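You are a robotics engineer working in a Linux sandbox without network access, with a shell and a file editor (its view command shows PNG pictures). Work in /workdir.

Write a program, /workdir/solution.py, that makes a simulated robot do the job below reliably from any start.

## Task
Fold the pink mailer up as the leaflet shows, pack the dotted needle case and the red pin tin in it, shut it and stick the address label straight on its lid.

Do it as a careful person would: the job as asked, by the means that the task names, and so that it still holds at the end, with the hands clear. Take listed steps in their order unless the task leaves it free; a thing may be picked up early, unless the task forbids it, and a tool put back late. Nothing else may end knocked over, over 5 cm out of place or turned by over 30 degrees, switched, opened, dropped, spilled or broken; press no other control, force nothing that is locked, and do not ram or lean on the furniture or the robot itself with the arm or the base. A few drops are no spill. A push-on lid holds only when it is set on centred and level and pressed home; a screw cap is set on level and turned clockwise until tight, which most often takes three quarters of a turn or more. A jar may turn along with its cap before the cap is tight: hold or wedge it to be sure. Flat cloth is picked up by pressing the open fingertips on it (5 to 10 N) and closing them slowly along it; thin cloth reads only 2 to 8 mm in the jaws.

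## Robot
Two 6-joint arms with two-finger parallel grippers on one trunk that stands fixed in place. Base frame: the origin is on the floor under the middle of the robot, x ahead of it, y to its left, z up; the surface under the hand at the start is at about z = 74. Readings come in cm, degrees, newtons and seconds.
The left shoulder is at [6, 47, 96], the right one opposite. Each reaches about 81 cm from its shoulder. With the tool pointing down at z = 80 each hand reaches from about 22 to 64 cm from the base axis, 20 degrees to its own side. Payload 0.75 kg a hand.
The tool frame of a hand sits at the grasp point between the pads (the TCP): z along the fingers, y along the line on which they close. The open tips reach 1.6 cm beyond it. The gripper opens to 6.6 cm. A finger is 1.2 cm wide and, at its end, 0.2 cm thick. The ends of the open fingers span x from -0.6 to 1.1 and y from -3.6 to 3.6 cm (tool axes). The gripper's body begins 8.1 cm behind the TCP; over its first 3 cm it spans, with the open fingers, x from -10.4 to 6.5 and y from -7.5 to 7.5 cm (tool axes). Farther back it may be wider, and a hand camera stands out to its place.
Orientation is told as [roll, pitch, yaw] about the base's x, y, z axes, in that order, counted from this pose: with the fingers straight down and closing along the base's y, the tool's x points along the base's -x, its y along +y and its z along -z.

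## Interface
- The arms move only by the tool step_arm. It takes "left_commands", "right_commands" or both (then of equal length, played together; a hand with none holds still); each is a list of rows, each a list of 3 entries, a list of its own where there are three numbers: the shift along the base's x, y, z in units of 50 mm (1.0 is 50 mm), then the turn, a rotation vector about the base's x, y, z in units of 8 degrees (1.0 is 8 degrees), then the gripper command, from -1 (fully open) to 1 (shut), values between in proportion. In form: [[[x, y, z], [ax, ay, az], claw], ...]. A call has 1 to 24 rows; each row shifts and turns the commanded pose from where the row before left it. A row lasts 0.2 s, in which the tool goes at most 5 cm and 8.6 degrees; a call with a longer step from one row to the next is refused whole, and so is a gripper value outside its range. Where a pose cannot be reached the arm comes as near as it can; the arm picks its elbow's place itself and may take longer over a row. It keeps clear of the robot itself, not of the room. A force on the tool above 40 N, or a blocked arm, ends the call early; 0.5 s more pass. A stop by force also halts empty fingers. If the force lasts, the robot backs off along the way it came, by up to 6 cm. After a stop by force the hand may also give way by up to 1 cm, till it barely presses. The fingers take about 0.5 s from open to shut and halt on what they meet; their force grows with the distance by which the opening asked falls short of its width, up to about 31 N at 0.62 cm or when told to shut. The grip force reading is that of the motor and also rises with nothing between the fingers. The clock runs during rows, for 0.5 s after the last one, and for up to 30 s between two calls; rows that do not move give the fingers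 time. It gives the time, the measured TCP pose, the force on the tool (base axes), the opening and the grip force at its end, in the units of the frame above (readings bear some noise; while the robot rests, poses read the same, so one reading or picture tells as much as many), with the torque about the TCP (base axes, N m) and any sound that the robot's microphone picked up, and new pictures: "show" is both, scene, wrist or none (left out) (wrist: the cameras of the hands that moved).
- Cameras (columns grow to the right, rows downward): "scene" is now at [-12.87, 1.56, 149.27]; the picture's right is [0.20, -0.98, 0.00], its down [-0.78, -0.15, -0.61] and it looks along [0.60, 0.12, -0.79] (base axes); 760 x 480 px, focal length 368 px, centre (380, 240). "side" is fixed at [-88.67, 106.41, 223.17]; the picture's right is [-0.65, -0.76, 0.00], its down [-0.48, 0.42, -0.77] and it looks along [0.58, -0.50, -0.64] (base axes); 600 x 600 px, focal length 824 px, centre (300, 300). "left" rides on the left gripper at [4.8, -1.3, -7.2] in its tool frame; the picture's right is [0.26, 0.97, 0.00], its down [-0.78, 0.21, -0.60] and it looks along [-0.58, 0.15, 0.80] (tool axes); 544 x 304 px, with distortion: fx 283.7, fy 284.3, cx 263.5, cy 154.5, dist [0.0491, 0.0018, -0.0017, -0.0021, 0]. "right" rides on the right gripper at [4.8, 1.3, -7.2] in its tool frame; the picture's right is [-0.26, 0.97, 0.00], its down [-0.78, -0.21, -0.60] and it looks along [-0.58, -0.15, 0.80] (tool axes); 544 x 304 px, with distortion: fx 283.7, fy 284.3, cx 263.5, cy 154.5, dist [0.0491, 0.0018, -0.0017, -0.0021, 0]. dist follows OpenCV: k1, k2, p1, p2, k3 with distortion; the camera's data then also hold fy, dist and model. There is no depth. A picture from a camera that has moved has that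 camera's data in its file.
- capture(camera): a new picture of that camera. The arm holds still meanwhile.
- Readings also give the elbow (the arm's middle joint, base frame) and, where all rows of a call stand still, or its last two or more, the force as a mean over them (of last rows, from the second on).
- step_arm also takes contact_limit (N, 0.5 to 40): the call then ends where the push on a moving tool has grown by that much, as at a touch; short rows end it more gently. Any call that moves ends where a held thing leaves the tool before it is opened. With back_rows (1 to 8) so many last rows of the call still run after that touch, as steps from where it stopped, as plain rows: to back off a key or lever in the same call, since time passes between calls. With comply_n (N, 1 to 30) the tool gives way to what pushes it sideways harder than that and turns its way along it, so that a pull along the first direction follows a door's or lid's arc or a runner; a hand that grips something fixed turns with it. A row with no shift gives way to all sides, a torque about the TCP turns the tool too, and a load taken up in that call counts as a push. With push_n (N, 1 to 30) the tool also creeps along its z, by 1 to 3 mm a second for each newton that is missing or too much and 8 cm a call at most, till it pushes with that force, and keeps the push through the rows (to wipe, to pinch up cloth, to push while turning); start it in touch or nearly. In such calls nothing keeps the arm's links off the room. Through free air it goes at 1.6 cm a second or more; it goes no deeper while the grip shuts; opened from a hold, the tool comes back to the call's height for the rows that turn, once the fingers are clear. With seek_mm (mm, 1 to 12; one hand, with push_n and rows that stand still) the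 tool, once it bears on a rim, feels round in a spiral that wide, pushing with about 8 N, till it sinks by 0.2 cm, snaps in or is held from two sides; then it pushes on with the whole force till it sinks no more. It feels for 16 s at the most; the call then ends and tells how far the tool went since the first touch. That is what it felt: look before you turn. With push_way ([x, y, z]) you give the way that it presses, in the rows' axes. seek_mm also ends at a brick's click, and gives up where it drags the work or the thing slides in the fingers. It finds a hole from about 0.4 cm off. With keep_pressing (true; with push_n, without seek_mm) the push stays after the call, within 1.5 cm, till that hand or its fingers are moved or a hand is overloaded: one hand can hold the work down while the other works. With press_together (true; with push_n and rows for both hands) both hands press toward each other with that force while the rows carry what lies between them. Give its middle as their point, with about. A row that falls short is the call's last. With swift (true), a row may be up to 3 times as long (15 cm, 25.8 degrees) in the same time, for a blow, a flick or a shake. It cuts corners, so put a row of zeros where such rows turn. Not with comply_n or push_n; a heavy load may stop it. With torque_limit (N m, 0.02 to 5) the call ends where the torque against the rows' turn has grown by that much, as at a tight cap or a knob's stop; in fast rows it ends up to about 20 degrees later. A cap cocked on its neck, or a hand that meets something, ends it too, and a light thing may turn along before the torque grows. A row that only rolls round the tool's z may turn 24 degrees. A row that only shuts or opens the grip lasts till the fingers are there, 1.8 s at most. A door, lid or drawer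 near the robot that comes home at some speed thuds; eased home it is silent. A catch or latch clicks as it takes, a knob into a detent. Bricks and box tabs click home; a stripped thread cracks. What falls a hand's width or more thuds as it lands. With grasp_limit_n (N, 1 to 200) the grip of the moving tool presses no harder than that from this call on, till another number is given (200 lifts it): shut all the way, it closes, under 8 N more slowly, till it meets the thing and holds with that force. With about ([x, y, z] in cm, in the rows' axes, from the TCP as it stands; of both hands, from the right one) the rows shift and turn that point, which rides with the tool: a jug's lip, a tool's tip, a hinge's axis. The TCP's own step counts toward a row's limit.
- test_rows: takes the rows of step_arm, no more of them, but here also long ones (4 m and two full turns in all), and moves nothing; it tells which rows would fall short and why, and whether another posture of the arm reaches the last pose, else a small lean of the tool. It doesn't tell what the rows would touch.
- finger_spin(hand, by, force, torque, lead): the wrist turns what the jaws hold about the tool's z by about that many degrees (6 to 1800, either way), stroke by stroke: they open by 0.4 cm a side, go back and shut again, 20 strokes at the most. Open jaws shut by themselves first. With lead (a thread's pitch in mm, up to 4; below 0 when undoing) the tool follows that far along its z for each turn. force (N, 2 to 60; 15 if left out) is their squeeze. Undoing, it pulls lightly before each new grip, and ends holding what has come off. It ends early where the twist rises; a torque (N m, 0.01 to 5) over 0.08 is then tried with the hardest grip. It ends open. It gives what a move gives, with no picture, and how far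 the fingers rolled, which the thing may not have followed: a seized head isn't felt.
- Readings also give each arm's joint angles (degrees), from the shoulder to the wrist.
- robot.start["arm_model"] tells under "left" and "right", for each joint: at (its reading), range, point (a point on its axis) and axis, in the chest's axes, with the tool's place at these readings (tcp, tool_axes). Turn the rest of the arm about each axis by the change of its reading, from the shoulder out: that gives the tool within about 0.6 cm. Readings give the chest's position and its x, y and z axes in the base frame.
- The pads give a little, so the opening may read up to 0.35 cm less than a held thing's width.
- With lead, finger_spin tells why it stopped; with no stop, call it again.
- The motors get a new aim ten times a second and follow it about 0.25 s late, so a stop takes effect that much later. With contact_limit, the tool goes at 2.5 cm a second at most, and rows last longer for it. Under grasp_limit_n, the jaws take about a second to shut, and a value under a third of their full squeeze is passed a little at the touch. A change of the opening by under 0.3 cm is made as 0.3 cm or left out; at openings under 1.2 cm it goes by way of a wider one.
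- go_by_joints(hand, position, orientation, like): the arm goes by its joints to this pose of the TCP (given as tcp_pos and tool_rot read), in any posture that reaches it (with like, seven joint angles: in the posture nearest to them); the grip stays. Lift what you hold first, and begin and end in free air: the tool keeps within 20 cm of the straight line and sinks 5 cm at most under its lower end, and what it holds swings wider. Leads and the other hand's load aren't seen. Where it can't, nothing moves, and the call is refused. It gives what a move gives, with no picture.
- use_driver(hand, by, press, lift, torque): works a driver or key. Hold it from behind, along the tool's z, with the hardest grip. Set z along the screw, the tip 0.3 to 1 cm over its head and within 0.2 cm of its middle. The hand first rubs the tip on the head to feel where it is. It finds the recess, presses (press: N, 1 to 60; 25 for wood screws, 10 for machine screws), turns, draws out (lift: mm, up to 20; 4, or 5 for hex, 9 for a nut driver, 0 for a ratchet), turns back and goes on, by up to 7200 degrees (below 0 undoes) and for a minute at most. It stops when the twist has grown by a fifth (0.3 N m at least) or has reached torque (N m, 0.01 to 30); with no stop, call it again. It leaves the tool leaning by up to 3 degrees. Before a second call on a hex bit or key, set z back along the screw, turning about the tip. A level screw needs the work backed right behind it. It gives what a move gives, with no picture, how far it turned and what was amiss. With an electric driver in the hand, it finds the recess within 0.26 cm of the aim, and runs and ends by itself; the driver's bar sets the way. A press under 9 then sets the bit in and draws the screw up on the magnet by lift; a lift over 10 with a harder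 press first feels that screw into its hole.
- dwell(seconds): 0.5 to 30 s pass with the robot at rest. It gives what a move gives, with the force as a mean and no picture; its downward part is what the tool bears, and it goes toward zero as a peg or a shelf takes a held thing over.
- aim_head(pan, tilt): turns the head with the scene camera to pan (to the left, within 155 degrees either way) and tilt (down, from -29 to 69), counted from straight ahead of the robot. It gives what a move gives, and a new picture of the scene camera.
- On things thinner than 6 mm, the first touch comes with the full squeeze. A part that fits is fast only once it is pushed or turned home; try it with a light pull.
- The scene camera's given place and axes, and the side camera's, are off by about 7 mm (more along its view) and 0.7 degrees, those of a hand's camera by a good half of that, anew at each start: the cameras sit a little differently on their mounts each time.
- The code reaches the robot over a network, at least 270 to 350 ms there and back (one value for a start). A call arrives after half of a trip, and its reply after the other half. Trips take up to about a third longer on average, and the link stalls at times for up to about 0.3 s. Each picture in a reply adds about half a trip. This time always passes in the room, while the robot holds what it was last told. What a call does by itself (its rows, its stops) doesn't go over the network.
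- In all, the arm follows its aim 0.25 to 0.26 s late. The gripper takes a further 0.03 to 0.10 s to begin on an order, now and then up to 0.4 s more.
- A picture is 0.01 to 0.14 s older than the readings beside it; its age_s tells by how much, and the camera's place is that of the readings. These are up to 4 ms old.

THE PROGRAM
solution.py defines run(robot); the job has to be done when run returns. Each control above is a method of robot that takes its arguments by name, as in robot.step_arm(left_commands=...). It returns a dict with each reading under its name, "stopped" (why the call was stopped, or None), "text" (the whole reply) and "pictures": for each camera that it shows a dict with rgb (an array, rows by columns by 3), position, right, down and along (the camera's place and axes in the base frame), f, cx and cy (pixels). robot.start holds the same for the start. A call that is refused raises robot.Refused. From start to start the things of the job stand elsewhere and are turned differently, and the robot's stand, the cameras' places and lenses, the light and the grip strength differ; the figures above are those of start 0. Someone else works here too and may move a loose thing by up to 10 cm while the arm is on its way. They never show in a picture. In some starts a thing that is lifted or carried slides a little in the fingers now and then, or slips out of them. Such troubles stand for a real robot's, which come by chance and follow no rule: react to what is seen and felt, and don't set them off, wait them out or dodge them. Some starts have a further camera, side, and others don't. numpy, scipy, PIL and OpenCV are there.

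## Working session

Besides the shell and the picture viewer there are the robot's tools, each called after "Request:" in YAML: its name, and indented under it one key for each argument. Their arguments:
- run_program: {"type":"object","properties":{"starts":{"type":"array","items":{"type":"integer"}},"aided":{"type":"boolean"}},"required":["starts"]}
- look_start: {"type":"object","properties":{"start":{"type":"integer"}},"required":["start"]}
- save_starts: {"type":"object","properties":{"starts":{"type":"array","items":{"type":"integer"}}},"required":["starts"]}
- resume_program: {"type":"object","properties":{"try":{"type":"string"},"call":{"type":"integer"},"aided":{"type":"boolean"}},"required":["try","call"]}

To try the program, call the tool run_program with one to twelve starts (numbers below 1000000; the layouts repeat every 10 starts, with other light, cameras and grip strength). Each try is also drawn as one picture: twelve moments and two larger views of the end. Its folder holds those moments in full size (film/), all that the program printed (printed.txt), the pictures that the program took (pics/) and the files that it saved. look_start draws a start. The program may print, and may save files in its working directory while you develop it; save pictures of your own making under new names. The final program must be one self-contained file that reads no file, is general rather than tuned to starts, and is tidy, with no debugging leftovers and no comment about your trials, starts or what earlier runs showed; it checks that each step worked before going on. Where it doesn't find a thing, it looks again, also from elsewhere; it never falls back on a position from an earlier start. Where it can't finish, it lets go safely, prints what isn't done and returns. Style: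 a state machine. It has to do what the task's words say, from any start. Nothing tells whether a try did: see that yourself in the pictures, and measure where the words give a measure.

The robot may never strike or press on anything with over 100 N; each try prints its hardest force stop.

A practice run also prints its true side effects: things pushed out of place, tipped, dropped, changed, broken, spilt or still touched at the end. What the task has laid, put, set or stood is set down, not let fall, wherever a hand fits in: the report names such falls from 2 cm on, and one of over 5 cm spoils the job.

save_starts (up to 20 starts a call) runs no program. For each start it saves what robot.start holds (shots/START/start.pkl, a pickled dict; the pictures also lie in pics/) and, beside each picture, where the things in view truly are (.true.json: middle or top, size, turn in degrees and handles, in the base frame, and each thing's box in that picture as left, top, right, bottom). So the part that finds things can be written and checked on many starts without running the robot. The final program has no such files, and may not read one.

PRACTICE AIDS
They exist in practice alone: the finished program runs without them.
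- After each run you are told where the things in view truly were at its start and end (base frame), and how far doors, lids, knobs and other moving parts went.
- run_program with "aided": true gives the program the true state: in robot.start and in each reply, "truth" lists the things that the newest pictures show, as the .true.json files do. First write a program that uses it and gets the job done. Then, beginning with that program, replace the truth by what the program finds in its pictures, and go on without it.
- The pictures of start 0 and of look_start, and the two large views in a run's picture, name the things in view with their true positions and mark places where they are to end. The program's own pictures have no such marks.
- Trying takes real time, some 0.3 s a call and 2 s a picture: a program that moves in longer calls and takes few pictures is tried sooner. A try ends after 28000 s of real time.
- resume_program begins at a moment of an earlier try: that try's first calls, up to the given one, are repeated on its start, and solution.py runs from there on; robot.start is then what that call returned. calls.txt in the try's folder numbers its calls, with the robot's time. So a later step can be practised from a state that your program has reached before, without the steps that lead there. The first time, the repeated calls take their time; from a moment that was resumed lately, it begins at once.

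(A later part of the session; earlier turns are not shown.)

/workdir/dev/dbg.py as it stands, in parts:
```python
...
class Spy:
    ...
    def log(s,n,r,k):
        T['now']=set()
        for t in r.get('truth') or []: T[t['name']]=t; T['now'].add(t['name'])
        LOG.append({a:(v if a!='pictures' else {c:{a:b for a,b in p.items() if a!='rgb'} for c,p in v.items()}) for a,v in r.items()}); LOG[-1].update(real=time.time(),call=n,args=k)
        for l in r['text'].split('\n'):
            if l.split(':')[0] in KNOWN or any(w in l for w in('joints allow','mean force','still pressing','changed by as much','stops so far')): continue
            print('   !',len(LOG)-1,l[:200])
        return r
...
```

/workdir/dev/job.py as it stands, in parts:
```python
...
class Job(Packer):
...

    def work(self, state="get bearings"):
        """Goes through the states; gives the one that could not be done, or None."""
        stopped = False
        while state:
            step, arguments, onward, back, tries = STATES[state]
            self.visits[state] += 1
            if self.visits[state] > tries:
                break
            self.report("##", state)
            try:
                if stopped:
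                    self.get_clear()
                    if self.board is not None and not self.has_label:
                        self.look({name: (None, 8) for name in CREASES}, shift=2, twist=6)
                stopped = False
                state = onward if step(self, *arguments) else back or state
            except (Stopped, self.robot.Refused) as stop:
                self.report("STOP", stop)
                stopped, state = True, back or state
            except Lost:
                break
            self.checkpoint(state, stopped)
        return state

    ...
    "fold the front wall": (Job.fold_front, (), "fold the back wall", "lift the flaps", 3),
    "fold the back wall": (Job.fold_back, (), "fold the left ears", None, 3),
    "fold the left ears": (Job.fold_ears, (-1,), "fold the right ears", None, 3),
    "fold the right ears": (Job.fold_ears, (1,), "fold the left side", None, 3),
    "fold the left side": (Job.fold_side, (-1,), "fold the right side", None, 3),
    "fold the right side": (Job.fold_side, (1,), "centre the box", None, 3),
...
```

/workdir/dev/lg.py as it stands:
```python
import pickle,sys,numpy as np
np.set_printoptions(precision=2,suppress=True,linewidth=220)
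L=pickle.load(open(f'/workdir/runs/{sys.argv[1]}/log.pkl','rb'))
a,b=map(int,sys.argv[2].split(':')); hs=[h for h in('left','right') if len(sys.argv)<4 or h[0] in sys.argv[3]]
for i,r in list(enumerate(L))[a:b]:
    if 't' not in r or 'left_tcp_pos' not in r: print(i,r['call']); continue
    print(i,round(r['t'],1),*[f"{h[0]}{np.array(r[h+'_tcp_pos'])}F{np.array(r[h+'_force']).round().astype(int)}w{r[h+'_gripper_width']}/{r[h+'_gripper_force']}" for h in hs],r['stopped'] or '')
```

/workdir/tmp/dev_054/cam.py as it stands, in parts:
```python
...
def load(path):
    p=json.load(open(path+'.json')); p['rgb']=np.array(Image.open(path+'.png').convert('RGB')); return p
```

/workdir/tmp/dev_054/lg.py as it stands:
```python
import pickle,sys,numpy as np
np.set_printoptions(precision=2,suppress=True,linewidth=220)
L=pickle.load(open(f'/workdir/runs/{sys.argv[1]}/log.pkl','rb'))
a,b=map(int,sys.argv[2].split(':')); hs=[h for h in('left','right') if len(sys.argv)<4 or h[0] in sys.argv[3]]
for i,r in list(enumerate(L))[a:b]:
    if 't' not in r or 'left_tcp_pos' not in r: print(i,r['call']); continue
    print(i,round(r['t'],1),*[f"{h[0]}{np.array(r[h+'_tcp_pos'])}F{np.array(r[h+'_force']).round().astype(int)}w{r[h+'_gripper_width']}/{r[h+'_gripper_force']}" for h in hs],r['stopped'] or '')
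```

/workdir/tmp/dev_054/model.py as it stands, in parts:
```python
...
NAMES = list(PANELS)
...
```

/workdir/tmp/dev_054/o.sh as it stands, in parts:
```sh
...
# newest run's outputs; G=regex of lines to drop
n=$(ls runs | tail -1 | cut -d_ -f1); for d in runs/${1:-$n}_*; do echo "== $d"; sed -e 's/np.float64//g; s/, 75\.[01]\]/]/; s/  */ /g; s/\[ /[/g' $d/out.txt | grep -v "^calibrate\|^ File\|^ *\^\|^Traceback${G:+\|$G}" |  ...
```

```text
truly, at the end (base frame, cm): pink mailer middle [37.4, 6.1, 75.0], turned -96.0 degrees; dotted needle case middle [50.5, 23.7, 75.7], turned -48.0 degrees; pink mailer inside top [37.8, 6.0, 75.2], turned -96.0 degrees; red pin tin middle [28.4, 17.2, 75.7], turned 116.0 degrees; address label middle [41.9, -37.1, 82.4], turned -90.0 degrees; pink mailer left inner wall middle [38.6, 16.8, 81.5], turned to 4.8 degrees (shut 90.0, open 0.0); label feeder middle [46.4, -37.1, 78.6], turned -90.0 degrees; pink mailer left wall top middle [38.8, 18.4, 78.9], turned to 76.8 degrees (shut 90.0, open 0.0); pink mailer left lid wing middle [45.0, 14.5, 85.5], turned to 0.2 degrees (shut 90.0, open 0.0); pink mailer left front ear middle [35.2, 14.7, 77.8], turned to 80.9 degrees (shut 90.0, open 0.0); pink mailer left outer wall middle [38.5, 16.5, 76.8], turned to 40.2 degrees (shut 90.0, open 0.0); pink mailer left back ear middle [41.6, 13.8, 77.9], turned to 87.9 degrees (shut 90.0, open 0.0); pink mailer tuck flap middle [45.0, 5.3, 92.7], turned to -0.0 degrees (shut 90.0, open 0.0); pink mailer right inner wall middle [35.6, -10.9, 75.9], turned to 16.9 degrees (shut 90.0, open 0.0); pink mailer front wall middle [32.2, 6.6, 77.8], turned to 86.5 degrees (shut 90.0, open 0.0); pink mailer lid middle [44.0, 5.4, 85.4], turned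 to 0.1 degrees (shut 90.0, open 0.0)
truly, parts that move: pink mailer left wall top turns from 90 (shut) to 0 (open) degrees: -0 at the start, -1.1 to 135.2 on the way, 76.8 at the end; pink mailer left outer wall turns from 90 (shut) to 0 (open) degrees: 0 at the start, -0.3 to 91.1 on the way, 40.2 at the end; pink mailer left inner wall turns from 90 (shut) to 0 (open) degrees: -0 at the start, -24.8 to 134 on the way, 4.8 at the end; pink mailer left front ear turns from 90 (shut) to 0 (open) degrees: -0 at the start, -52.1 to 141.5 on the way, 80.9 at the end; pink mailer left back ear turns from 90 (shut) to 0 (open) degrees: 0 at the start, -18.8 to 158.1 on the way, 87.9 at the end; pink mailer left lid wing turns from 90 (shut) to 0 (open) degrees: 0 at the start, 0 to 0.3 on the way, 0.2 at the end; pink mailer tuck flap turns from 90 (shut) to 0 (open) degrees: -0 at the start, -0 to -0 on the way, -0 at the end; pink mailer front wall turns from 90 (shut) to 0 (open) degrees: 0 at the start, 0 to 153.1 on the way, 86.5 at the end

start 29: the program ran to its end; ended at 679 s after 210 calls; force stops 2, the hardest at 50 N; side effects: none; picture: runs/055_start29/film.png
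truly, at the start (base frame, cm): pink mailer middle [40.2, 1.2, 75.0], turned -92.0 degrees; dotted needle case middle [63.4, 25.4, 75.7], turned -116.0 degrees; pink mailer inside top [40.6, 1.2, 75.2], turned -92.0 degrees; red pin tin middle [31.4, 24.9, 75.7], turned -109.0 degrees; address label middle [46.9, -28.0, 82.4], turned -92.0 degrees; pink mailer right front ear middle [32.2, -8.8, 75.0], turned to -0.0 degrees (shut 90.0, open 0.0); pink mailer right wall top middle [39.8, -12.9, 75.0], turned to -0.0 degrees (shut 90.0, open 0.0); pink mailer right outer wall middle [39.9, -9.8, 75.0], turned to 0.0 degrees (shut 90.0, open 0.0); pink mailer right inner wall middle [39.7, -15.9, 75.0], turned to -0.0 degrees (shut 90.0, open 0.0); pink mailer left front ear middle [32.7, 11.7, 75.0], turned to -0.0 degrees (shut 90.0, open 0.0); pink mailer front wall middle [32.3, 1.5, 75.0], turned to 0.0 degrees (shut 90.0, open 0.0); pink mailer right back ear middle [47.7, -9.2, 75.0], turned to 0.0 degrees (shut 90.0, open 0.0); pink mailer left wall top middle [40.6, 15.4, 75.0], turned to -0.0 degrees (shut 90.0, open 0.0); pink mailer left inner wall middle [40.7, 18.4, 75.0], turned to -0.0 degrees (shut 90.0, open 0.0); pink mailer left outer wall middle [40.5, 12.3, 75.0], turned to 0.0 degrees (shut 90.0, open 0.0); pink mailer back wall middle [48.1, 1.0, 75.0], turned to -0.0 degrees (shut 90.0, open 0.0)
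truly, at the end (base frame, cm): pink mailer middle [38.7, 17.4, 75.1], turned -66.0 degrees; dotted needle case middle [63.5, 25.4, 75.7], turned -116.0 degrees; pink mailer inside top [39.1, 17.6, 75.2], turned -66.0 degrees; red pin tin middle [29.9, 27.7, 75.7], turned -112.0 degrees; address label middle [47.0, -27.9, 82.4], turned -92.0 degrees; pink mailer left lid wing middle [43.6, 29.6, 84.7], turned to 0.8 degrees (shut 90.0, open 0.0); pink mailer left wall top middle [33.7, 28.9, 78.3], turned to 129.1 degrees (shut 90.0, open 0.0); pink mailer left outer wall middle [34.5, 27.1, 76.7], turned to 34.6 degrees (shut 90.0, open 0.0); pink mailer left inner wall middle [34.7, 26.6, 76.9], turned to 51.2 degrees (shut 90.0, open 0.0); pink mailer left front ear middle [32.3, 22.8, 78.3], turned to 102.8 degrees (shut 90.0, open 0.0); pink mailer left back ear middle [39.4, 26.3, 78.3], turned to 93.6 degrees (shut 90.0, open 0.0); pink mailer tuck flap middle [49.9, 22.3, 91.4], turned to -0.0 degrees (shut 90.0, open 0.0); pink mailer lid middle [47.3, 21.1, 84.7], turned to -0.0 degrees (shut 90.0, open 0.0); pink mailer front wall middle [33.3, 15.0, 77.8], turned to 73.3 degrees (shut 90.0, open 0.0); pink mailer back wall middle [44.4, 19.9, 77.6], turned to 67.2 degrees (shut 90.0, open 0.0); label feeder middle [51.5, -28.1, 78.6], turned -92.0 degrees
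truly, parts that move: pink mailer right front ear turns from 90 (shut) to 0 (open) degrees: -0 at the start, -34.8 to 144.6 on the way, 65.7 at the end; pink mailer right wall top turns from 90 (shut) to 0 (open) degrees: -0 at the start, -0.6 to 9.2 on the way, 0 at the end; pink mailer right outer wall turns from 90 (shut) to 0 (open) degrees: 0 at the start, -0.2 to 0.7 on the way, 0.1 at the end; pink mailer right inner wall turns from 90 (shut) to 0 (open) degrees: -0 at the start, -0 to 49.1 on the way, 20 at the end; pink mailer left front ear turns from 90 (shut) to 0 (open) degrees: -0 at the start, -34.8 to 157.1 on the way, 102.8 at the end; pink mailer front wall turns from 90 (shut) to 0 (open) degrees: 0 at the start, 0 to 148.6 on the way, 73.3 at the end; pink mailer right back ear turns from 90 (shut) to 0 (open) degrees: 0 at the start, -15.3 to 149.7 on the way, 74.5 at the end; pink mailer left wall top turns from 90 (shut) to 0 (open) degrees: -0 at the start, -2.2 to 129.4 on the way, 129.1 at the end
```

```bash
cd /workdir; for s in 20 21 22 23 24 25 26 27 28 29; do echo -n "$s: "; grep "^##" runs/055_start$s/out.txt | sed -E 's/## //; s/ n [0-9]+ t [0-9]+//; s/(fold |the )//g; s/get bearings/gb/; s/place mailer/pl/; s/lift flaps/lf/; s/front wall/F/; s/back wall/B/; s/left ears/eL/; s/right ears/eR/; s/left side/sL/; s/right side/sR/' | tr '\n' ','; grep "^END\|^EXC\|^real" runs/055_start$s/out.txt | cut -c1-60| tr '\n' ' '; echo; done; sed -n '/## fold the left side/,$p' runs/055_start27/out.txt | sed -e 's/np.float64//g; s/, 75\.[01]\]/]/; s/  */ /g; s/\[ /[/g' | cut -c1-210 | head -42
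```

```text
20: pl,lf,F,B,eL,eR,eR,sL,sL,sL,sR,sR,sR,END fold the right side {'fold the right ears': 2, 'fold the real 1540 
21: pl,lf,lf,F,B,eL,eL,eR,eR,sL,sL,sL,END fold the left side {'lift the flaps': 2, 'fold the left  real 1235 
22: pl,lf,lf,lf,lf,lf,lf,F,B,eL,eR,sL,sR,centre box,pack needle case,pack pin tin,left wing,right wing,tuck,square wings,shut lid,fetch label,stick label on,smooth label,END None {'lift the flaps': 6} 1080 real 1808 
23: pl,lf,lf,lf,F,B,eL,eL,eR,eR,sL,sL,sL,END fold the left side {'lift the flaps': 3, 'fold the left  real 1212 
24: pl,lf,F,B,eL,eL,eR,eR,sL,sL,sL,END fold the left side {'fold the left ears': 2, 'fold the r real 1149 
25: pl,pl,pl,pl,pl,lf,F,B,eL,eL,eL,eR,sL,sL,sL,END fold the left side {'place the mailer': 5, 'fold the lef real 1265 
26: pl,lf,lf,F,B,eL,eR,sL,sR,sR,END fold the right side {'lift the flaps': 2, 'fold the righ real 1179 
27: pl,lf,lf,F,B,eL,eR,sL,sL,sL,END fold the left side {'lift the flaps': 2, 'fold the left  real 1083 
28: pl,pl,lf,lf,F,B,eL,eL,eR,eR,sL,sL,sL,END fold the left side {'place the mailer': 2, 'lift the fla real 1269 
29: pl,lf,lf,F,B,eL,eR,sL,sL,sL,END fold the left side {'lift the flaps': 2, 'fold the left  real 1256 
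## fold the left side n 107 t 360
 wall held 0.19 [-0.38 -0.14 -0.39] [1. -2.8 0.9] | M[35.1, -0.2]-94/0 BW=92 FW=82 LBE=83 LFE=82 LIW=13 RIW=16
 wall held 0.19 [-0.16 0.11 -0.04] [-1.2 2.6 5.9] | M[35.1, -0.1]-95/0 BW=82 FW=92 LBE=83 LFE=84 LIW=13 RIW=16
 press [0. 0. -11.25] [-7.2 -8.7 23. ] | M[35.1, -0.1]-95/0 BW=82 FW=87 LBE=83 LFE=82 LIW=13 RBE=84 RFE=82
 raise [0.01 0.16 0.07] [-0.4 1.6 -1.5] | M[35.1, -0.1]-95/0 BW=82 FW=87 LBE=83 LFE=82 LIW=36 LOW=12 LWT=11 RBE=84 RFE=82
 raise [0.13 -0.09 -0.36] [-0.7 3.3 0. ] | M[35.1, -0.1]-95/0 BW=81 FW=85 LIW=30 LOW=88 LWT=9 RBE=84 RFE=82
 over [-0.27 -0.02 -0.31] [0. -1.5 3.7] 4.96 | M[35.1, 0.0]-95/0 BW=81 FW=84 LBE=90 LFE=90 LIW=46 LOW=90 LWT=66 RBE=84 RFE=82
 over [-0.05 -0.16 -0.1 ] [0.1 2.5 2.1] 3.8 | M[35.1, -0.3]-95/0 BW=82 FW=84 LBE=90 LFE=90 LIW=73 LOW=90 LWT=78 RIW=16
 squeezed 0.94 | M[35.2, -0.1, 75.2]-96/1 BW=83 FW=84 LBE=90 LFE=90 LIW=111 LOW=90 LWT=69 RIW=16
 pressed 7 [-8.37 -0.12 1.84] 1.03 [2.6 -4.5 10. ] | M[35.1, -0.1]-96/0 BW=83 FW=84 LBE=90 LFE=90 LIW=108 LOW=90 LWT=72 RIW=16
 pressed 6 [-8.48 -0.52 1.11] 1.07 [2.8 -6.3 7.3] | M[35.1, 0.0]-96/0 BW=83 FW=84 LBE=90 LFE=90 LIW=106 LOW=90 LWT=75 RIW=16
 pressed 9 [-8.56 -0.67 0.88] 1.07 [3.3 -6.1 9. ] | M[35.0, 0.1]-95/0 BW=83 FW=83 LBE=90 LFE=90 LIW=104 LOW=90 LWT=76 RIW=16
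 squeezed 0.94 | M[35.5, -0.3, 75.2]-98/1 BW=82 FW=82 LBE=90 LFE=90 LIW=107 LOW=90 LWT=73 RIW=16
 pressed 7 [-8.22 -0.37 1.8 ] 1.03 [4.1 -6.2 8.9] | M[35.4, -0.3]-97/0 BW=82 FW=82 LBE=90 LFE=90 LIW=106 LOW=90 LWT=74 RIW=16
 pressed 6 [-8.33 -0.65 1.41] 1.05 [1. -2.7 15.1] | M[35.4, -0.1]-97/0 BW=82 FW=82 LBE=90 LFE=90 LIW=105 LOW=90 LWT=76 RIW=16
 pressed 9 [-8.34 -0.67 1.39] 1.01 [2.6 -3.5 18.3] | M[35.4, -0.1]-97/0 BW=82 FW=82 LBE=90 LFE=90 LIW=104 LOW=90 LWT=76 RIW=16
 left | M[35.4, -0.3]-96/0 LFE=89 LIW=104 LOW=90 LWT=75 RBE=84 RFE=82 RIW=16
 guess 0.88 | M[35.4, -0.3]-96/0 LBE=89 LFE=89 LIW=104 LOW=90 LWT=75 RFE=82 RIW=16
 guess 0.93 | M[35.4, -0.3]-96/0 LBE=89 LFE=89 LIW=104 LOW=90 LWT=75 RFE=82 RIW=16
look 0.93 | M[35.4, -0.3]-96/0 LBE=89 LFE=89 LIW=104 LOW=90 LWT=75 RFE=82 RIW=16
 n 143 t 464 [35.47 -0.59 75.1 ] -96.3 {'front': 83, 'back': 83, 'Ri': 18, 'Rfe': 83, 'Rbe': 84, 'Lo': 87, 'Lr': 79, 'Li': 100, 'Lfe': 90, 'Lbe': 90}
## fold the left side n 143 t 464
 press [0. 0. -9.45] [-3.5 -5.3 19.1] | M[35.4, -0.3]-96/0 BW=82 FW=82 LIW=104 LWT=75 RBE=84 RFE=82
 ! 147 stopped in row 22 (left hand): the force on the tool passed its limit at 56 N (the readings are from after the stop); the commanded pose is now the measured one
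STOP stopped in row 22 (left hand): the force on the tool passed its limit at 56 N (the readings are from after the stop); the commanded pose is now the measured one | M[35.4, -0.3]-96/0 BW=82 FW=82 LBE=91 LFE=
## fold the left side n 147 t 478
 guess 0.94 | M[35.4, -0.5]-97/0 LBE=89 LFE=89 LIW=105 LOW=90 LWT=74 RBE=84 RFE=78 RIW=16
look 0.94 | M[35.4, -0.5]-97/0 LBE=89 LFE=89 LIW=105 LOW=90 LWT=74 RBE=84 RFE=78 RIW=16
 n 150 t 487 [35.53 -0.68 75.09] -96.5 {'front': 83, 'back': 83, 'Ri': 17, 'Rfe': 78, 'Rbe': 84, 'Rw': -3, 'Lo': 90, 'Lr': 85, 'Li': 106, 'Lfe': 80, 'Lbe': 90, 'Lw': -3}
 press [0. 0. -13.] [-3.2 -3.7 19.4] | M[35.4, -0.5]-97/0 BW=82 FW=82 LIW=105 LWT=74 RBE=84 RFE=78
 over [-1.05 0.17 -0.47] [3.3 1.8 -2.1] 0.46 | M[35.5, -0.5]-97/0 BW=82 FW=82 LBE=90 LFE=90 LIW=106 LOW=90 LWT=73 RBE=84 RFE=78
 over [-0.45 -0.04 -0.23] [-1.1 2.9 1.2] 0.59 | M[35.4, -3.0]-91/0 BW=82 FW=82 LBE=90 LFE=90 LIW=107 LOW=90 LWT=72 RFE=78 RIW=16
 squeezed 0.0 | M[35.5, -3.7]-90/0 BW=82 FW=82 LBE=89 LFE=89 LIW=109 LOW=90 LWT=70 RFE=78 RIW=16
 pressed 7 [-8.91 -0.76 -0.02] 0.0 [0.5 -2.3 10.8] | M[35.5, -3.7]-90/0 FW=82 LBE=89 LFE=89 LIW=109 LOW=90 LWT=70 RBE=84 RFE=78 RIW=16
 pressed 6 [-8.92 -0.76 -0.02] 0.0 [2.3 -2.8 14. ] | M[35.5, -3.7]-90/0 FW=82 LBE=89 LFE=89 LIW=109 LOW=90 LWT=70 RBE=84 RFE=78 RIW=16
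 pressed 9 [-8.93 -0.76 -0.02] 0.0 [3.5 -2.5 17. ] | M[35.5, -3.7]-90/0 FW=82 LBE=89 LFE=89 LIW=109 LOW=90 LWT=70 RBE=84 RFE=78 RIW=16
 squeezed 0.0 | M[35.9, -7.0]-88/0 LBE=85 LFE=82 LIW=62 LOW=52 LWT=44 RBE=84 RFE=78
 pressed 7 [-8.85 -0.71 -0.02] 0.0 [0.2 -1.1 11. ] | M[35.9, -7.0]-88/0 LBE=85 LFE=82 LIW=62 LOW=52 LWT=44 RBE=84 RFE=78
 pressed 6 [-8.86 -0.71 -0.02] 0.0 [2.2 -3.5 13.4] | M[35.9, -7.0]-88/0 LBE=85 LFE=82 LIW=62 LOW=52 LWT=44 RBE=84 RFE=78
 pressed 9 [-8.87 -0.71 -0.02] 0.0 [3.2 -3.6 14.8] | M[35.9, -7.0]-88/0 LBE=85 LFE=82 LIW=62 LOW=52 LWT=44 RBE=84 RFE=78
 left | M[35.9, -7.2]-88/0 FW=82 LIW=62 LOW=52 LWT=44 RBE=84 RFE=78 RIW=16
 guess 0.96 | M[35.9, -7.2]-88/0 FW=82 LIW=62 LWT=44 RBE=84 RFE=78 RIW=16
```

```bash
cd /workdir; cat > dev/st.sh <<'E'
#!/bin/bash
# st.sh run starts state_regex [visit] : log lines of one visit of a state; G = lines to drop, K = lines to keep
cd /workdir; for s in ${2//,/ }; do echo "== $s"; awk -v p="$3" -v n="${4:-1}" '/^##/{on=0; if($0~p){c++; if(c==n||n==0)on=1}} on' runs/$1_start$s/out.txt | sed -E "s/np.float64//g; s/, 75\.[01]\]/]/; s/  */ /g; s/\[ /[/g; s/ \]/]/g; s/'//g; s/\/0 / /; s/ \(the readings are from.*//; s/the force on the tool passed its limit at//${X:+; $X}" | grep -v "${G:-^XXX}" | grep "${K:-.}" | cut -c1-${W:-190} | head -${N:-99}; done
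E
chmod +x dev/st.sh; X='s/ (R[A-Z]+)=-?[0-9]+//g; s/L(BE|FE)=(89|90) //g' K="over\|squeezed\|pressed\|click\| left\|STOP" N=7 dev/st.sh 055 20,21,22,23,24,25,26,28,29 "left side"
```

```text
== 20
## fold the left side n 121 t 414
 over [-0.2 -0.07 -0.25] [-0.1 -0.1 3.3] 4.92 | M[36.1, 2.6]-94 BW=78 FW=83 LBE=92 LIW=56 LOW=90 LWT=57
 over [0.03 -0.22 -0.11] [-1.1 1.4 2.5] 3.65 | M[36.1, 2.4]-94 BW=78 FW=83 LIW=82 LOW=88 LWT=68
 ! 143 stopped in row 12 (left hand): the held thing left the tool; the commanded pose is now the measured one
 squeezed 0.96 | M[36.0, 2.7]-96 BW=80 FW=83 LIW=119 LOW=90 LWT=60
 pressed 7 [-8.35 -0.4 1.52] 1.03 [2.4 -3.6 7.7] | M[35.9, 2.7]-96 BW=80 FW=83 LIW=119 LOW=90 LWT=61
 pressed 6 [-8.53 -0.78 0.89] 1.1 [1.7 -3.3 5.9] | M[35.9, 2.9]-95 BW=80 FW=83 LIW=118 LOW=90 LWT=61
== 21
## fold the left side n 132 t 447
 over [-0.14 0.01 -0.23] [-0.7 2.1 2.4] 5.0 | M[38.4, -0.4]-83 BW=80 FW=84 LIW=56 LOW=90 LWT=58
 over [0.08 -0.08 -0.09] [-0.3 1.6 0.8] 3.72 | M[38.5, -0.7]-83 BW=80 FW=84 LIW=79 LOW=88 LWT=74
 squeezed 0.97 | M[38.3, -0.2, 75.2]-84/1 BW=81 FW=84 LIW=115 LOW=90 LWT=65
 pressed 7 [-8.43 -0.23 1.65] 1.05 [1.9 -4. 9.8] | M[38.2, -0.2]-84 BW=81 FW=84 LIW=114 LOW=90 LWT=65
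 pressed 6 [-8.6 -0.51 1.12] 1.12 [4. -5. 9.5] | M[38.2, 0.0]-84 BW=81 FW=84 LIW=114 LOW=90 LWT=66
 pressed 9 [-8.66 -0.61 0.79] 1.12 [3.9 -6.6 10.2] | M[38.2, 0.1]-83 BW=81 FW=84 LIW=113 LOW=90 LWT=67
== 22
## fold the left side n 158 t 525
 over [-0.25 0.12 -0.34] [-1.4 2.6 3.8] 4.92 | M[37.6, 4.0]-76 BW=82 FW=80 LBE=88 LFE=-43 LIW=40 LOW=85 LWT=77
 over [0.1 -0.02 -0.23] [-0.9 2. 1.8] 3.62 | M[37.8, 3.6]-76/1 BW=82 FW=78 LFE=-44 LIW=75 LOW=88 LWT=80
 ! 175 stopped in row 12 (left hand): the held thing left the tool; the commanded pose is now the measured one
 squeezed 0.94 | M[37.6, 4.3, 75.2]-77/1 BW=82 FW=74 LFE=-38 LIW=112 LOW=90 LWT=68
 pressed 7 [-8.5 -0.13 1.37] 1.06 [2.8 -2.4 8.3] | M[37.5, 4.4]-77/1 BW=82 FW=76 LFE=-39 LIW=107 LOW=90 LWT=73
 pressed 6 [-8.68 -0.34 1.02] 1.06 [3.9 -4.4 7.4] | M[37.4, 4.5]-77/1 BW=82 FW=76 LFE=-39 LIW=104 LOW=90 LWT=76
== 23
## fold the left side n 143 t 477
 over [-0.28 -0.05 -0.23] [2. -0.3 3.] 4.92 | M[35.7, 7.4]-93 BW=79 FW=82 LBE=92 LIW=56 LOW=90 LWT=58
 over [0.13 -0.1 0.03] [-0.9 1.3 2.8] 3.66 | M[35.8, 6.7]-92 BW=79 FW=82 LIW=84 LOW=88 LWT=71
 squeezed 0.96 | M[35.7, 7.4, 75.2]-95/1 BW=80 FW=82 LIW=114 LOW=90 LWT=66
 pressed 7 [-8.33 -0.17 1.91] 1.04 [2.5 -4.4 11.] | M[35.6, 7.5]-94 BW=81 FW=82 LIW=114 LOW=90 LWT=66
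 pressed 6 [-8.44 -0.44 1.39] 1.06 [3. -5.9 8.8] | M[35.6, 7.6]-94 BW=81 FW=82 LIW=114 LOW=90 LWT=66
 pressed 9 [-8.52 -0.61 1.21] 1.06 [3.7 -5.9 10.7] | M[35.5, 7.6]-94 BW=81 FW=82 LIW=113 LOW=90 LWT=67
== 24
## fold the left side n 119 t 406
 over [-0.18 -0.16 -0.32] [-2.8 2.7 1.4] 4.94 | M[37.3, -1.2]-92 BW=80 FW=81 LIW=102 LOW=87 LWT=16
 over [0.2 -0.17 -0.01] [-1. 1.6 3.4] 3.74 | M[37.4, -1.7]-92 BW=81 FW=81 LIW=133 LOW=90 LWT=17
 squeezed 0.97 | M[37.3, -1.0]-95 BW=81 FW=82 LIW=122 LOW=90 LWT=57
 pressed 7 [-8.41 -0.05 1.86] 1.03 [2.5 -3.1 12.8] | M[37.3, -1.0]-95 BW=81 FW=82 LIW=119 LOW=90 LWT=60
 pressed 6 [-8.47 -0.27 1.34] 1.07 [3.4 -5.9 10.1] | M[37.2, -0.9]-95 BW=81 FW=82 LIW=118 LOW=90 LWT=61
 pressed 9 [-8.57 -0.57 0.94] 1.09 [4.6 -6.5 11.4] | M[37.2, -0.8]-94 BW=81 FW=82 LIW=118 LOW=90 LWT=61
== 25
## fold the left side n 178 t 605
 over [-0.21 -0.05 -0.3] [-1.1 2. 2.5] 4.92 | M[40.5, -2.1]-79 BW=79 FW=80 LIW=96 LOW=88 LWT=22
 over [0.12 -0.12 0.03] [-1.1 1.3 3.4] 3.66 | M[40.6, -2.5]-79 BW=80 FW=80 LIW=131 LOW=90 LWT=20
 squeezed 1.16 | M[40.4, -1.8]-81 BW=80 FW=80 LIW=124 LOW=91 LWT=53
 pressed 7 [-8.44 0. 1.7] 1.06 [2.5 -2.5 11.5] | M[40.4, -1.9]-81 BW=80 FW=80 LIW=119 LOW=90 LWT=60
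 pressed 6 [-8.55 -0.17 1.2] 1.09 [3.4 -6.2 9.8] | M[40.4, -1.8]-81 BW=80 FW=80 LIW=119 LOW=90 LWT=61
 pressed 9 [-8.61 -0.33 0.82] 1.09 [4.1 -6.2 12.6] | M[40.4, -1.8]-80 BW=80 FW=80 LIW=118 LOW=90 LWT=61
== 26
## fold the left side n 112 t 377
 over [-0.22 -0.09 -0.32] [0.4 -0.2 2.] 5.02 | M[35.1, -0.8]-95 BW=83 FW=84 LIW=39 LOW=90 LWT=73
 over [0.08 -0.14 -0.08] [-0.2 2.1 2.6] 3.66 | M[35.1, -1.2]-95 BW=83 FW=84 LIW=62 LOW=89 LWT=90
 ! 129 stopped in row 9 (left hand): the held thing left the tool; the commanded pose is now the measured one
 ! 130 stopped in row 6 (left hand): the held thing left the tool; the commanded pose is now the measured one
 squeezed 0.95 | M[35.1, -0.7]-96 BW=84 FW=84 LIW=112 LOW=90 LWT=68
 pressed 7 [-8.29 -0.05 1.99] 0.95 [0.1 -1. 17.9] | M[35.1, -0.7]-96 BW=84 FW=84 LIW=111 LOW=90 LWT=69
== 28
## fold the left side n 149 t 503
 over [-0.11 0.05 -0.22] [-2.8 2.8 2.] 5.0 | M[37.5, -4.4]-93 BW=81 FW=81 LIW=100 LOW=90 LWT=13
 over [0.24 -0.09 0.21] [-1.1 1.4 3.8] 3.65 | M[37.6, -5.1]-93 BW=81 FW=81 LIW=134 LOW=90 LWT=16
 squeezed 1.28 | M[37.5, -4.2]-96 BW=82 FW=82 LIW=124 LOW=90 LWT=50
 pressed 7 [-8.66 -0.09 1.5] 1.13 [3.2 -3.1 10.1] | M[37.5, -4.0]-96 BW=82 FW=82 LIW=120 LOW=90 LWT=60
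 pressed 6 [-8.85 -0.44 0.91] 1.2 [2.9 -3.3 8.9] | M[37.4, -3.9]-95 BW=82 FW=82 LIW=119 LOW=90 LWT=61
 pressed 9 [-8.87 -0.46 0.86] 1.18 [3.7 -6.7 13.1] | M[37.4, -3.9]-95 BW=82 FW=82 LIW=119 LOW=90 LWT=61
== 29
## fold the left side n 121 t 400
 over [-0.14 0.03 -0.19] [-3.1 2.2 2.6] 4.96 | M[39.4, 3.6]-83 BW=80 FW=84 LIW=93 LOW=89 LWT=25
 over [0. -0.02 0.06] [-1.3 2.1 3.4] 3.62 | M[39.5, 3.2]-83 BW=80 FW=84 LIW=130 LOW=90 LWT=23
 ! 143 stopped in row 12 (left hand): the held thing left the tool; the commanded pose is now the measured one
 squeezed 1.04 | M[39.3, 3.7]-85 BW=80 FW=84 LIW=123 LOW=91 LWT=55
 pressed 7 [-8.35 -0.05 1.67] 1.04 [3.3 -3.1 9.8] | M[39.3, 3.7]-85 BW=81 FW=84 LIW=119 LOW=90 LWT=60
 pressed 6 [-8.43 -0.31 1.27] 1.07 [5. -5.2 8.6] | M[39.3, 3.8]-85 BW=81 FW=84 LIW=119 LOW=90 LWT=61
```

```bash
cd /workdir; cat > dev/tr.py <<'E'
# tr.py run_start a:b NAMES : true crease angles per call
import sys,pickle,numpy as np
np.set_printoptions(precision=2,suppress=True)
def series(run):
    L=pickle.load(open(f'/workdir/runs/{run}/log.pkl','rb')); out=[]
    for r in L:
        T={''.join(w[0] for w in t['name'].split()[2:]).upper():t['now'] for t in r.get('truth') or [] if 'now' in t}
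        T['M']=next((t for t in r.get('truth') or [] if t['name']=='pink mailer'),None); out.append(T)
    return L,out
if __name__=='__main__':
    L,S=series(sys.argv[1]); a,b=map(int,sys.argv[2].split(':'))
    for i in range(a,min(b,len(L))): print(i,round(L[i]['t']),' '.join(f"{n}={S[i][n]:.0f}" for n in sys.argv[3].split(',') if n in S[i]))
E
for s in 20 21 22 23 24 25 26 27 28 29; do echo "$s: $(X='s/ (R[A-Z]+)=-?[0-9]+//g; s/L(BE|FE)=[0-9]+ //g; s/.*\| M\S+ \S+ //; s/[BF]W=[0-9]+ //g' K="raise\|over" N=4 dev/st.sh 055 $s "left side" | tail -4 | tr '\n' '|')"; done; for s in 20 22 26; do X='s/ (L[A-Z]+)=-?[0-9]+//g; s/R(BE|FE)=(89|90) //g' K="raise\|over\|squeezed\|pressed\|click\| left\|STOP" N=9 dev/st.sh 055 $s "right side"; done;  X='s/ (R[A-Z]+)=-?[0-9]+//g; s/L(BE|FE)=(89|90) //g' K="squeezed\|pressed\|click\| left\|STOP" dev/st.sh 055 22,26 "left side"
```

```text
20: == 20|
21: == 21|
22: == 22|
23: == 23|
24: == 24|
25: == 25|
26: == 26|
27: == 27|
28: == 28|
29: == 29|
== 20
 raise [0.02 0.07 0.17] [-0.9 -1.6 -1.8] | M[36.0, 2.4]-95 BW=87 FW=89 RBE=79 RIW=36 ROW=8 RWT=10
 raise [-0.11 -0.34 -0.4] [-2.3 -1.9 0.4] | M[36.0, 2.4]-95 BW=87 FW=88 RBE=79
 over [0.35 0.03 -0.47] [-1.9 -2.6 0.9] 4.92 | M[36.0, 2.4]-95 BW=87 FW=89 RBE=79 RFE=68
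 over [0.42 0.34 -0.19] [-0.3 -4.5 2.8] 3.65 | M[36.0, 2.5]-96 BW=87 FW=91 RBE=83 RFE=67 RIW=20 RWT=2
 squeezed 0.36 | M[35.9, 2.6]-97 BW=86 FW=91 RBE=82 RFE=70 RIW=20 RWT=2
 pressed 7 [8.73 0.14 1.82] 0.48 [1. -1.1 17.1] | M[35.8, 2.6, 75.3]-97/2 BW=87 FW=91 RBE=79 RFE=66 RIW=20 ROW=3 RWT=2
 pressed 6 [9.06 -0.22 0.82] 0.53 [3.7 2.5 7.9] | M[35.8, 2.6]-98 BW=90 FW=91 RBE=74 RFE=46 RIW=20 ROW=2 RWT=2
 pressed 9 [9.26 -0.34 0.5] 0.53 [2.1 1.2 9.2] | M[35.8, 2.6]-98 BW=91 FW=91 RBE=72 RFE=40 RIW=20 ROW=2 RWT=2
 squeezed 0.31 | M[35.8, 2.7]-98 BW=88 FW=91 RBE=84 RFE=63 RIW=20 ROW=2 RWT=2
== 22
 raise [0.43 0.4 -0.11] [1.3 -2.6 -1.8] | M[36.8, 3.8]-77 BW=88 FW=91 RBE=84 RIW=32 ROW=6 RWT=13
 raise [-0.16 -0.03 -0.21] [-2.4 -2.3 1.2] | M[36.8, 3.8]-77 BW=88 FW=87 RIW=37 RWT=13
 over [0.37 0.11 -0.16] [2.3 2.6 1.8] 4.92 | M[36.8, 3.8]-77 FW=86 RIW=43 ROW=90 RWT=71
 over [-0.07 -0.13 0.03] [-2.1 -1.5 1.8] 3.65 | M[36.9, 3.7]-76 BW=88 FW=86 RIW=52 ROW=89 RWT=97
 squeezed 1.01 | M[36.9, 3.4]-75 BW=88 FW=86 RIW=111 ROW=90 RWT=69
 pressed 7 [8.31 -0.08 2.18] 0.98 [3.1 4.2 12.5] | M[36.8, 3.4]-75 BW=88 FW=86 RIW=110 ROW=90 RWT=70
 pressed 6 [8.32 -0.1 2.15] 0.98 [3.8 6.2 15.9] | M[36.8, 3.4]-75 BW=88 FW=86 RIW=108 ROW=90 RWT=72
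 pressed 9 [8.33 -0.12 2.11] 0.98 [4.4 5.8 18.3] | M[36.8, 3.4]-75 BW=89 FW=86 RIW=104 ROW=90 RWT=76
 squeezed 0.96 | M[36.8, 3.4, 75.2]-75/1 BW=89 FW=86 RIW=103 ROW=90 RWT=78
== 26
 raise [-0.06 0.29 -0.18] [-0.2 -2.3 -2.4] | M[35.1, -0.9]-96 BW=88 FW=88 RIW=36 ROW=8 RWT=11
 raise [-0.23 0.19 -0.48] [-1.3 -2.8 0.9] | M[35.1, -0.9]-96 BW=88 FW=88 RIW=51 RWT=14
 over [0.04 -0.01 -0.43] [-1.5 -1.6 2.] 5.02 | M[35.1, -0.9]-96 FW=88 RIW=101 ROW=84 RWT=20
 over [-0.05 -0.03 -0.33] [-0.3 -2. 2.1] 3.6 | M[35.1, -0.8]-96 BW=89 FW=89 RIW=136 ROW=90 RWT=17
 squeezed 1.34 | M[34.9, -1.4]-93/1 BW=89 FW=89 RIW=127 ROW=91 RWT=47
 ! 159 stopped in row 12 (right hand): the held thing left the tool; the commanded pose is now the measured one
 squeezed 1.09 | M[34.9, -1.4, 75.2]-93/1 BW=89 FW=89 RIW=124 ROW=91 RWT=53
 pressed 7 [8.4 -0.2 1.52] 1.05 [1.4 2.4 8.7] | M[34.9, -1.4]-94 BW=89 FW=89 RIW=119 ROW=90 RWT=60
 pressed 6 [8.41 -0.31 1.34] 1.05 [2.8 3.1 11.6] | M[34.8, -1.4]-94 BW=89 FW=89 RIW=119 ROW=90 RWT=61
== 22
## fold the left side n 158 t 525
 ! 175 stopped in row 12 (left hand): the held thing left the tool; the commanded pose is now the measured one
 squeezed 0.94 | M[37.6, 4.3, 75.2]-77/1 BW=82 FW=74 LFE=-38 LIW=112 LOW=90 LWT=68
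 pressed 7 [-8.5 -0.13 1.37] 1.06 [2.8 -2.4 8.3] | M[37.5, 4.4]-77/1 BW=82 FW=76 LFE=-39 LIW=107 LOW=90 LWT=73
 pressed 6 [-8.68 -0.34 1.02] 1.06 [3.9 -4.4 7.4] | M[37.4, 4.5]-77/1 BW=82 FW=76 LFE=-39 LIW=104 LOW=90 LWT=76
 pressed 9 [-8.85 -0.47 0.72] 1.1 [2.8 -2. 11.] | M[37.3, 4.6]-77/1 BW=82 FW=76 LFE=-40 LIW=102 LOW=90 LWT=79
 squeezed 0.91 | M[37.6, 4.1, 75.2]-78/1 BW=82 FW=72 LFE=-34 LIW=106 LOW=90 LWT=74
 pressed 7 [-8.2 -0.13 2.09] 1.01 [2.7 -3.1 8.4] | M[37.5, 4.1]-77/1 BW=82 FW=73 LFE=-32 LIW=104 LOW=90 LWT=76
 pressed 6 [-8.34 -0.36 1.59] 1.03 [3.4 -3.2 7.4] | M[37.4, 4.2]-77/1 BW=82 FW=73 LFE=-33 LIW=102 LOW=90 LWT=78
 ! 186 heard: click
 pressed 9 [-8.55 -0.6 1.14] 1.06 [4.3 -4. 8.5] | M[37.3, 4.3]-77/1 BW=83 FW=73 LFE=-33 LIW=101 LOW=90 LWT=80
 left | M[37.0, 3.9, 75.2]-76/1 FW=73 LFE=-34 LIW=101 LOW=90 LWT=78
== 26
## fold the left side n 112 t 377
 ! 129 stopped in row 9 (left hand): the held thing left the tool; the commanded pose is now the measured one
 ! 130 stopped in row 6 (left hand): the held thing left the tool; the commanded pose is now the measured one
 squeezed 0.95 | M[35.1, -0.7]-96 BW=84 FW=84 LIW=112 LOW=90 LWT=68
 pressed 7 [-8.29 -0.05 1.99] 0.95 [0.1 -1. 17.9] | M[35.1, -0.7]-96 BW=84 FW=84 LIW=111 LOW=90 LWT=69
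 pressed 6 [-8.3 -0.07 1.96] 0.94 [3.2 -3.1 17.5] | M[35.1, -0.7]-96 BW=84 FW=84 LIW=108 LOW=90 LWT=72
 pressed 9 [-8.31 -0.08 1.91] 0.94 [5.2 -3.9 19.3] | M[35.1, -0.7]-96 BW=84 FW=84 LIW=104 LOW=90 LWT=77
 squeezed 0.94 | M[35.1, -0.9, 75.2]-96/1 BW=83 FW=84 LIW=105 LOW=90 LWT=76
 pressed 7 [-8.1 -0.36 1.9] 0.94 [0.8 -2. 16.5] | M[35.1, -0.9]-96 BW=83 FW=84 LIW=104 LOW=90 LWT=77
 pressed 6 [-8.11 -0.36 1.87] 0.94 [3. -3.7 17.1] | M[35.1, -0.9]-96 BW=83 FW=84 LIW=101 LOW=90 LWT=79
 ! 141 heard: click
 pressed 9 [-8.13 -0.38 1.84] 0.94 [3.5 -3.8 20.6] | M[35.1, -0.8]-96 BW=87 FW=87 LIW=98 LOW=90 LWT=82
 left | M[35.1, -0.8]-96 FW=88 LIW=97 LOW=90 LWT=82
```

```bash
cd /workdir; X='s/\| M\S+ \S+ /| /; s/the commanded pose.*//' G="guess\|press\|glance\|^ n " W=130 dev/st.sh 055 22 "lift the flaps" 0 | head -48;  X='s/the commanded pose.*//' G="guess\|press\|glance\|^ n " W=130 dev/st.sh 055 25,28 "place the mailer" 0
```

```text
== 22
## lift the flaps n 33 t 104
 lift front 34 -0.18 | LBE=42
 tilt -16 6.1 6.0 [-6.7 -7.6 24.4] | FW=19
 tilt -34 6.1 5.14 [-4.5 -1.5 21.3] | FW=12
 lift (inner, 1) 34 0.0 | FW=12 LBE=42
 tilt -16 6.0 5.95 [-2.8 -7.1 22.] | LBE=42 RIW=14 RWT=7
 tilt -34 6.0 5.83 [-3. -7.6 22.2] | RIW=32 RWT=7
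 lift (inner, -1) 42 0.0 | LBE=42 RIW=11
 tilt -16 5.42 1.87 [1.8 -2.5 8.2] | FW=12 LBE=42 RIW=11
look 1.0 | LBE=42 RIW=11
## lift the flaps n 65 t 202
 lift (inner, -1) 42 0.0 | LBE=42 RIW=11
 tilt -16 5.42 1.73 [2.4 -3.1 12.4] | FW=12 LBE=42 RIW=11
look 1.0 | LBE=42 RIW=11
## lift the flaps n 76 t 236
 lift (inner, -1) 42 0.0 | LBE=42 RIW=11
 tilt -16 4.94 1.75 [3.1 -6.2 13.4] | FW=12 LBE=42 RIW=11
look 1.0 | LBE=42 RIW=11
## lift the flaps n 88 t 270
 lift (inner, -1) 42 0.0 | LBE=42 RIW=11
 ! 90 stopped in row 5 (left hand):  41 N
STOP stopped in row 5 (left hand):  41 N
## lift the flaps n 90 t 278
look 1.0 | LBE=42 RIW=11
 lift (inner, -1) 42 0.0 | LBE=42 RIW=11
 tilt -16 3.29 0.0 [-0.7 3.4 7.4] | LBE=42 RIW=11
look 0.99 | LBE=42 RIW=11
## lift the flaps n 103 t 319
 lift (inner, -1) 42 0.0 | LBE=42 RIW=11
 tilt -16 6.22 6.14 [-4. 7.7 23.] | LBE=42 LIW=10 LWT=9 RIW=11
 tilt -42 6.22 5.9 [-4.2 6.6 25.8] | FW=12 LBE=42 LIW=41 LWT=7 RIW=11
look 1.0 | LBE=42 LIW=18 LWT=2 RIW=11
== 25
## place the mailer n 7 t 28
place [37.05 -1.64 74.99] left (inner, -1) | M[39.4, -9.0]-90 
 lift (inner, -1) 34 -0.34 | M[39.4, -9.0]-90 
 tilt -16 6.17 6.11 [-1.3 4.8 21.8] | M[39.9, -10.0]-88 LIW=9 LWT=9
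 tilt -34 6.17 6.01 [-2.8 7.3 25.4] | M[39.8, -10.1]-88 LIW=25 LWT=14
 take 0.17 | M[40.2, -10.7]-89/1 LIW=46 LOW=15 LWT=17
look 0.97 | M[37.8, -5.6]-87 LIW=25 LOW=3 LWT=6
## place the mailer n 31 t 98
place [37.05 -1.64 75.02] left (inner, -1) | M[37.8, -5.6]-87 LIW=25 LOW=3 LWT=6
 take 0.17 | M[38.1, -5.7, 75.2]-87/1 LIW=45 LOW=18 LWT=15
look 0.97 | M[37.4, -4.4]-88 LIW=25 LOW=7 LWT=6
## place the mailer n 44 t 137
place [37.05 -1.64 75.04] left (inner, -1) | M[37.4, -4.4]-88 LIW=25 LOW=7 LWT=6
 take 0.17 | M[37.7, -4.5, 75.3]-88/1 LIW=42 LOW=21 LWT=14
look 0.97 | M[37.2, -3.3]-88 LIW=26 LOW=10 LWT=6
## place the mailer n 57 t 179
place [37.05 -1.64 75.06] left (inner, -1) | M[37.2, -3.3]-88 LIW=26 LOW=10 LWT=6
 take 0.17 | M[37.5, -3.5, 75.3]-88/2 LIW=41 LOW=23 LWT=13
look 0.97 | M[37.0, -3.2]-88 LIW=26 LOW=11 LWT=6
## place the mailer n 70 t 220
place [37.05 -1.64 75.07] left (back ear, -1) | M[37.0, -3.2]-88 LIW=26 LOW=11 LWT=6
 lift (back ear, -1) 26 -0.34 | M[37.0, -3.2]-88 LIW=26 LOW=11 LWT=6
 tilt -16 6.04 5.91 [-2.2 7.3 21.8] | M[37.1, -3.8]-88 LBE=23 LIW=25 LOW=10 LWT=6
 tilt -26 6.04 5.78 [-2.9 7.9 23.1] | M[37.1, -3.8]-88 LBE=36 LIW=25 LOW=10 LWT=6
 take 0.17 | M[38.4, -4.4]-89 LBE=79 LIW=25 LOW=10 LWT=6
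look 1.0 | M[38.3, -2.3]-90 LBE=42 LIW=25 LOW=10 LWT=6
== 28
## place the mailer n 7 t 29
place [35.5 -3.66 75.11] left (back ear, -1) | M[44.4, -12.6]10 
 lift (back ear, -1) 26 0.34 | M[44.4, -12.6]10 
 tilt -16 6.11 5.98 [-5.2 0.4 24.5] | M[44.8, -12.6]9 LBE=22
 tilt -26 6.11 5.84 [-5.2 1.7 24.7] | M[44.8, -12.5]9 LBE=34
 take 0.0 | M[45.0, -12.5]9 LBE=36
 ! 30 left hand out of reach, approached as far as the arm can: row 4 (row 4: joint 2 at its end (1 is at the shoulder); short by 
 ! 31 right hand out of reach, approached as far as the arm can: row 23 (row 23: the arm is stretched; short by 0.7 cm and 3.0 deg
look 0.99 | M[45.0, -12.5]9 LBE=36
## place the mailer n 32 t 108
place [35.5 -3.66 75.12] left (back ear, -1) | M[45.0, -12.5]9 LBE=36
 take 0.19 | M[45.1, -12.5]9 LBE=79
look 1.0 | M[35.2, -4.1]-91 LBE=45
```

```bash
cd /workdir; for s in 20 21 22 23 24 25 26 27 28 29; do echo -n "$s: "; grep "  lift\|   tilt\|   press\|STOP" runs/055_start$s/out.txt | awk '/lift/{printf "\n     %s %s %s %s:",$2,$3,$4,$5; on=1; c=0} /press/&&on&&c==0{match($0,/\] \[.*\] \|/); s=substr($0,RSTART+2,RLENGTH-4); gsub(/ +/," ",s); printf " %s",s; c=1} /tilt/{printf " (%s %s %s)",$2,$3,$4} /STOP/&&on&&c==0{printf " STOP"; c=1}' | tr -d "'" | awk 'NR>1{ if($0!~/\(-[2-4][0-9] [56]\.[0-9]+ (5\.[5-9]|6)/) print; else n++} END{print "     ok",n}'; done; sed -n '/## lift the flaps n 65/,/## lift the flaps n 76/p' runs/055_start22/out.txt | cut -c1-150; python3 dev/lg.py 055_start22 65:75 l
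```

```text
20:      (back ear, -1) 42: [-0.5 -0.2 26.7] (-16 6.1 5.95) (-42 6.1 5.47)
     ok 3
21:      (back ear, -1) 42: [ 4.4 0.6 21.5] (-16 5.93 5.81) (-42 5.93 5.37)
     front 42 0.0 |: [-6.1 -3.9 22.5] (-16 6.31 6.21) (-42 6.31 1.67)
     ok 3
22:      front 34 -0.18 |: [-1.2 1.5 21.1] (-16 6.1 6.0) (-34 6.1 5.14)
     (inner, -1) 42 0.0: [-1.6 4.4 21.6] (-16 5.42 1.87)
     (inner, -1) 42 0.0: [-1. 2.7 25.1] (-16 5.42 1.73)
     (inner, -1) 42 0.0: [ 4.1 -2.2 23.3] (-16 4.94 1.75)
     (inner, -1) 42 0.0: STOP
     (inner, -1) 42 0.0: [-1.7 4.9 21.2] (-16 3.29 0.0)
     ok 3
23:      (inner, 1) 42 0.18: [-0.8 -2.8 22.7] (-16 6.22 6.16) (-42 6.22 2.76)
     ok 5
24:      ok 4
25:      ok 4
26:      front 42 0.0 |: [-4.3 -1.7 24.1] (-16 6.32 6.22) (-42 6.32 3.26)
     ok 3
27:      front 42 0.0 |: [-5.4 -2.2 23.4] (-16 6.34 6.26) (-42 6.34 3.02)
     ok 3
28:      front 42 0.0 |: [-5.6 -1.8 21.1] (-16 6.3 6.19) (-42 6.3 2.92)
     ok 4
29:      (inner, 1) 42 0.18: [-1.4 -1.4 22.8] (-16 6.24 6.18) (-42 6.24 3.6)
     ok 4
## lift the flaps n 65 t 202
  lift ('inner', -1) 42 0.0 | M[35.9, 7.7, 75.0]-88/0 LBE=42 RIW=11
  glance 1.0 [ 0.08 -0.02 -0.  ] 0.0 | M[35.9, 7.7, 75.0]-88/0 LBE=42 RIW=11
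   press [  0.07  -3.   -25.6 ] [-1.   2.7 25.1] | M[35.9, 7.6, 75.0]-88/0 LBE=42 RIW=11
   tilt -16 5.42 1.73 [ 2.4 -3.1 12.4] | M[35.8, 7.8, 75.0]-88/0 FW=12 LBE=42 RIW=11
  guess 1.0 | M[35.7, 8.2, 75.0]-88/0 LBE=42 RIW=11
look 1.0 | M[35.7, 8.2, 75.0]-88/0 LBE=42 RIW=11
     n 76 t 236 [36.23  7.7  74.98] -88.4 {'front': 13, 'Ri': 11, 'Lbe': 42}
## lift the flaps n 76 t 236
65 202.1 l[34.25 23.63 87.13]F[ 1 -1 -1]w6.55/0.1 
66 206.6 l[35.63 25.05 81.63]F[-1  1  0]w6.55/0.1 
67 208.7 l[35.74 24.53 78.12]F[-1 -4 12]w6.48/0.0 
68 212.8 l[35.88 24.23 77.08]F[-2  2  1]w6.55/0.1 
69 214.5 l[35.91 24.16 76.96]F[-1  4  7]w6.58/0.5 
70 215.8 l[35.92 24.17 76.94]F[ 0  3 20]w6.58/0.4 
71 217.0 l[35.92 24.17 76.93]F[-1  3 25]w6.58/1.2 
72 220.4 l[35.98 24.58 76.81]F[ 0  4 23]w5.66/2.1 
73 226.2 l[35.98 24.5  76.81]F[-1  4 24]w5.42/5.2 
74 229.5 l[35.95 22.84 77.3 ]F[ 2 -3 12]w1.73/0.5 
```

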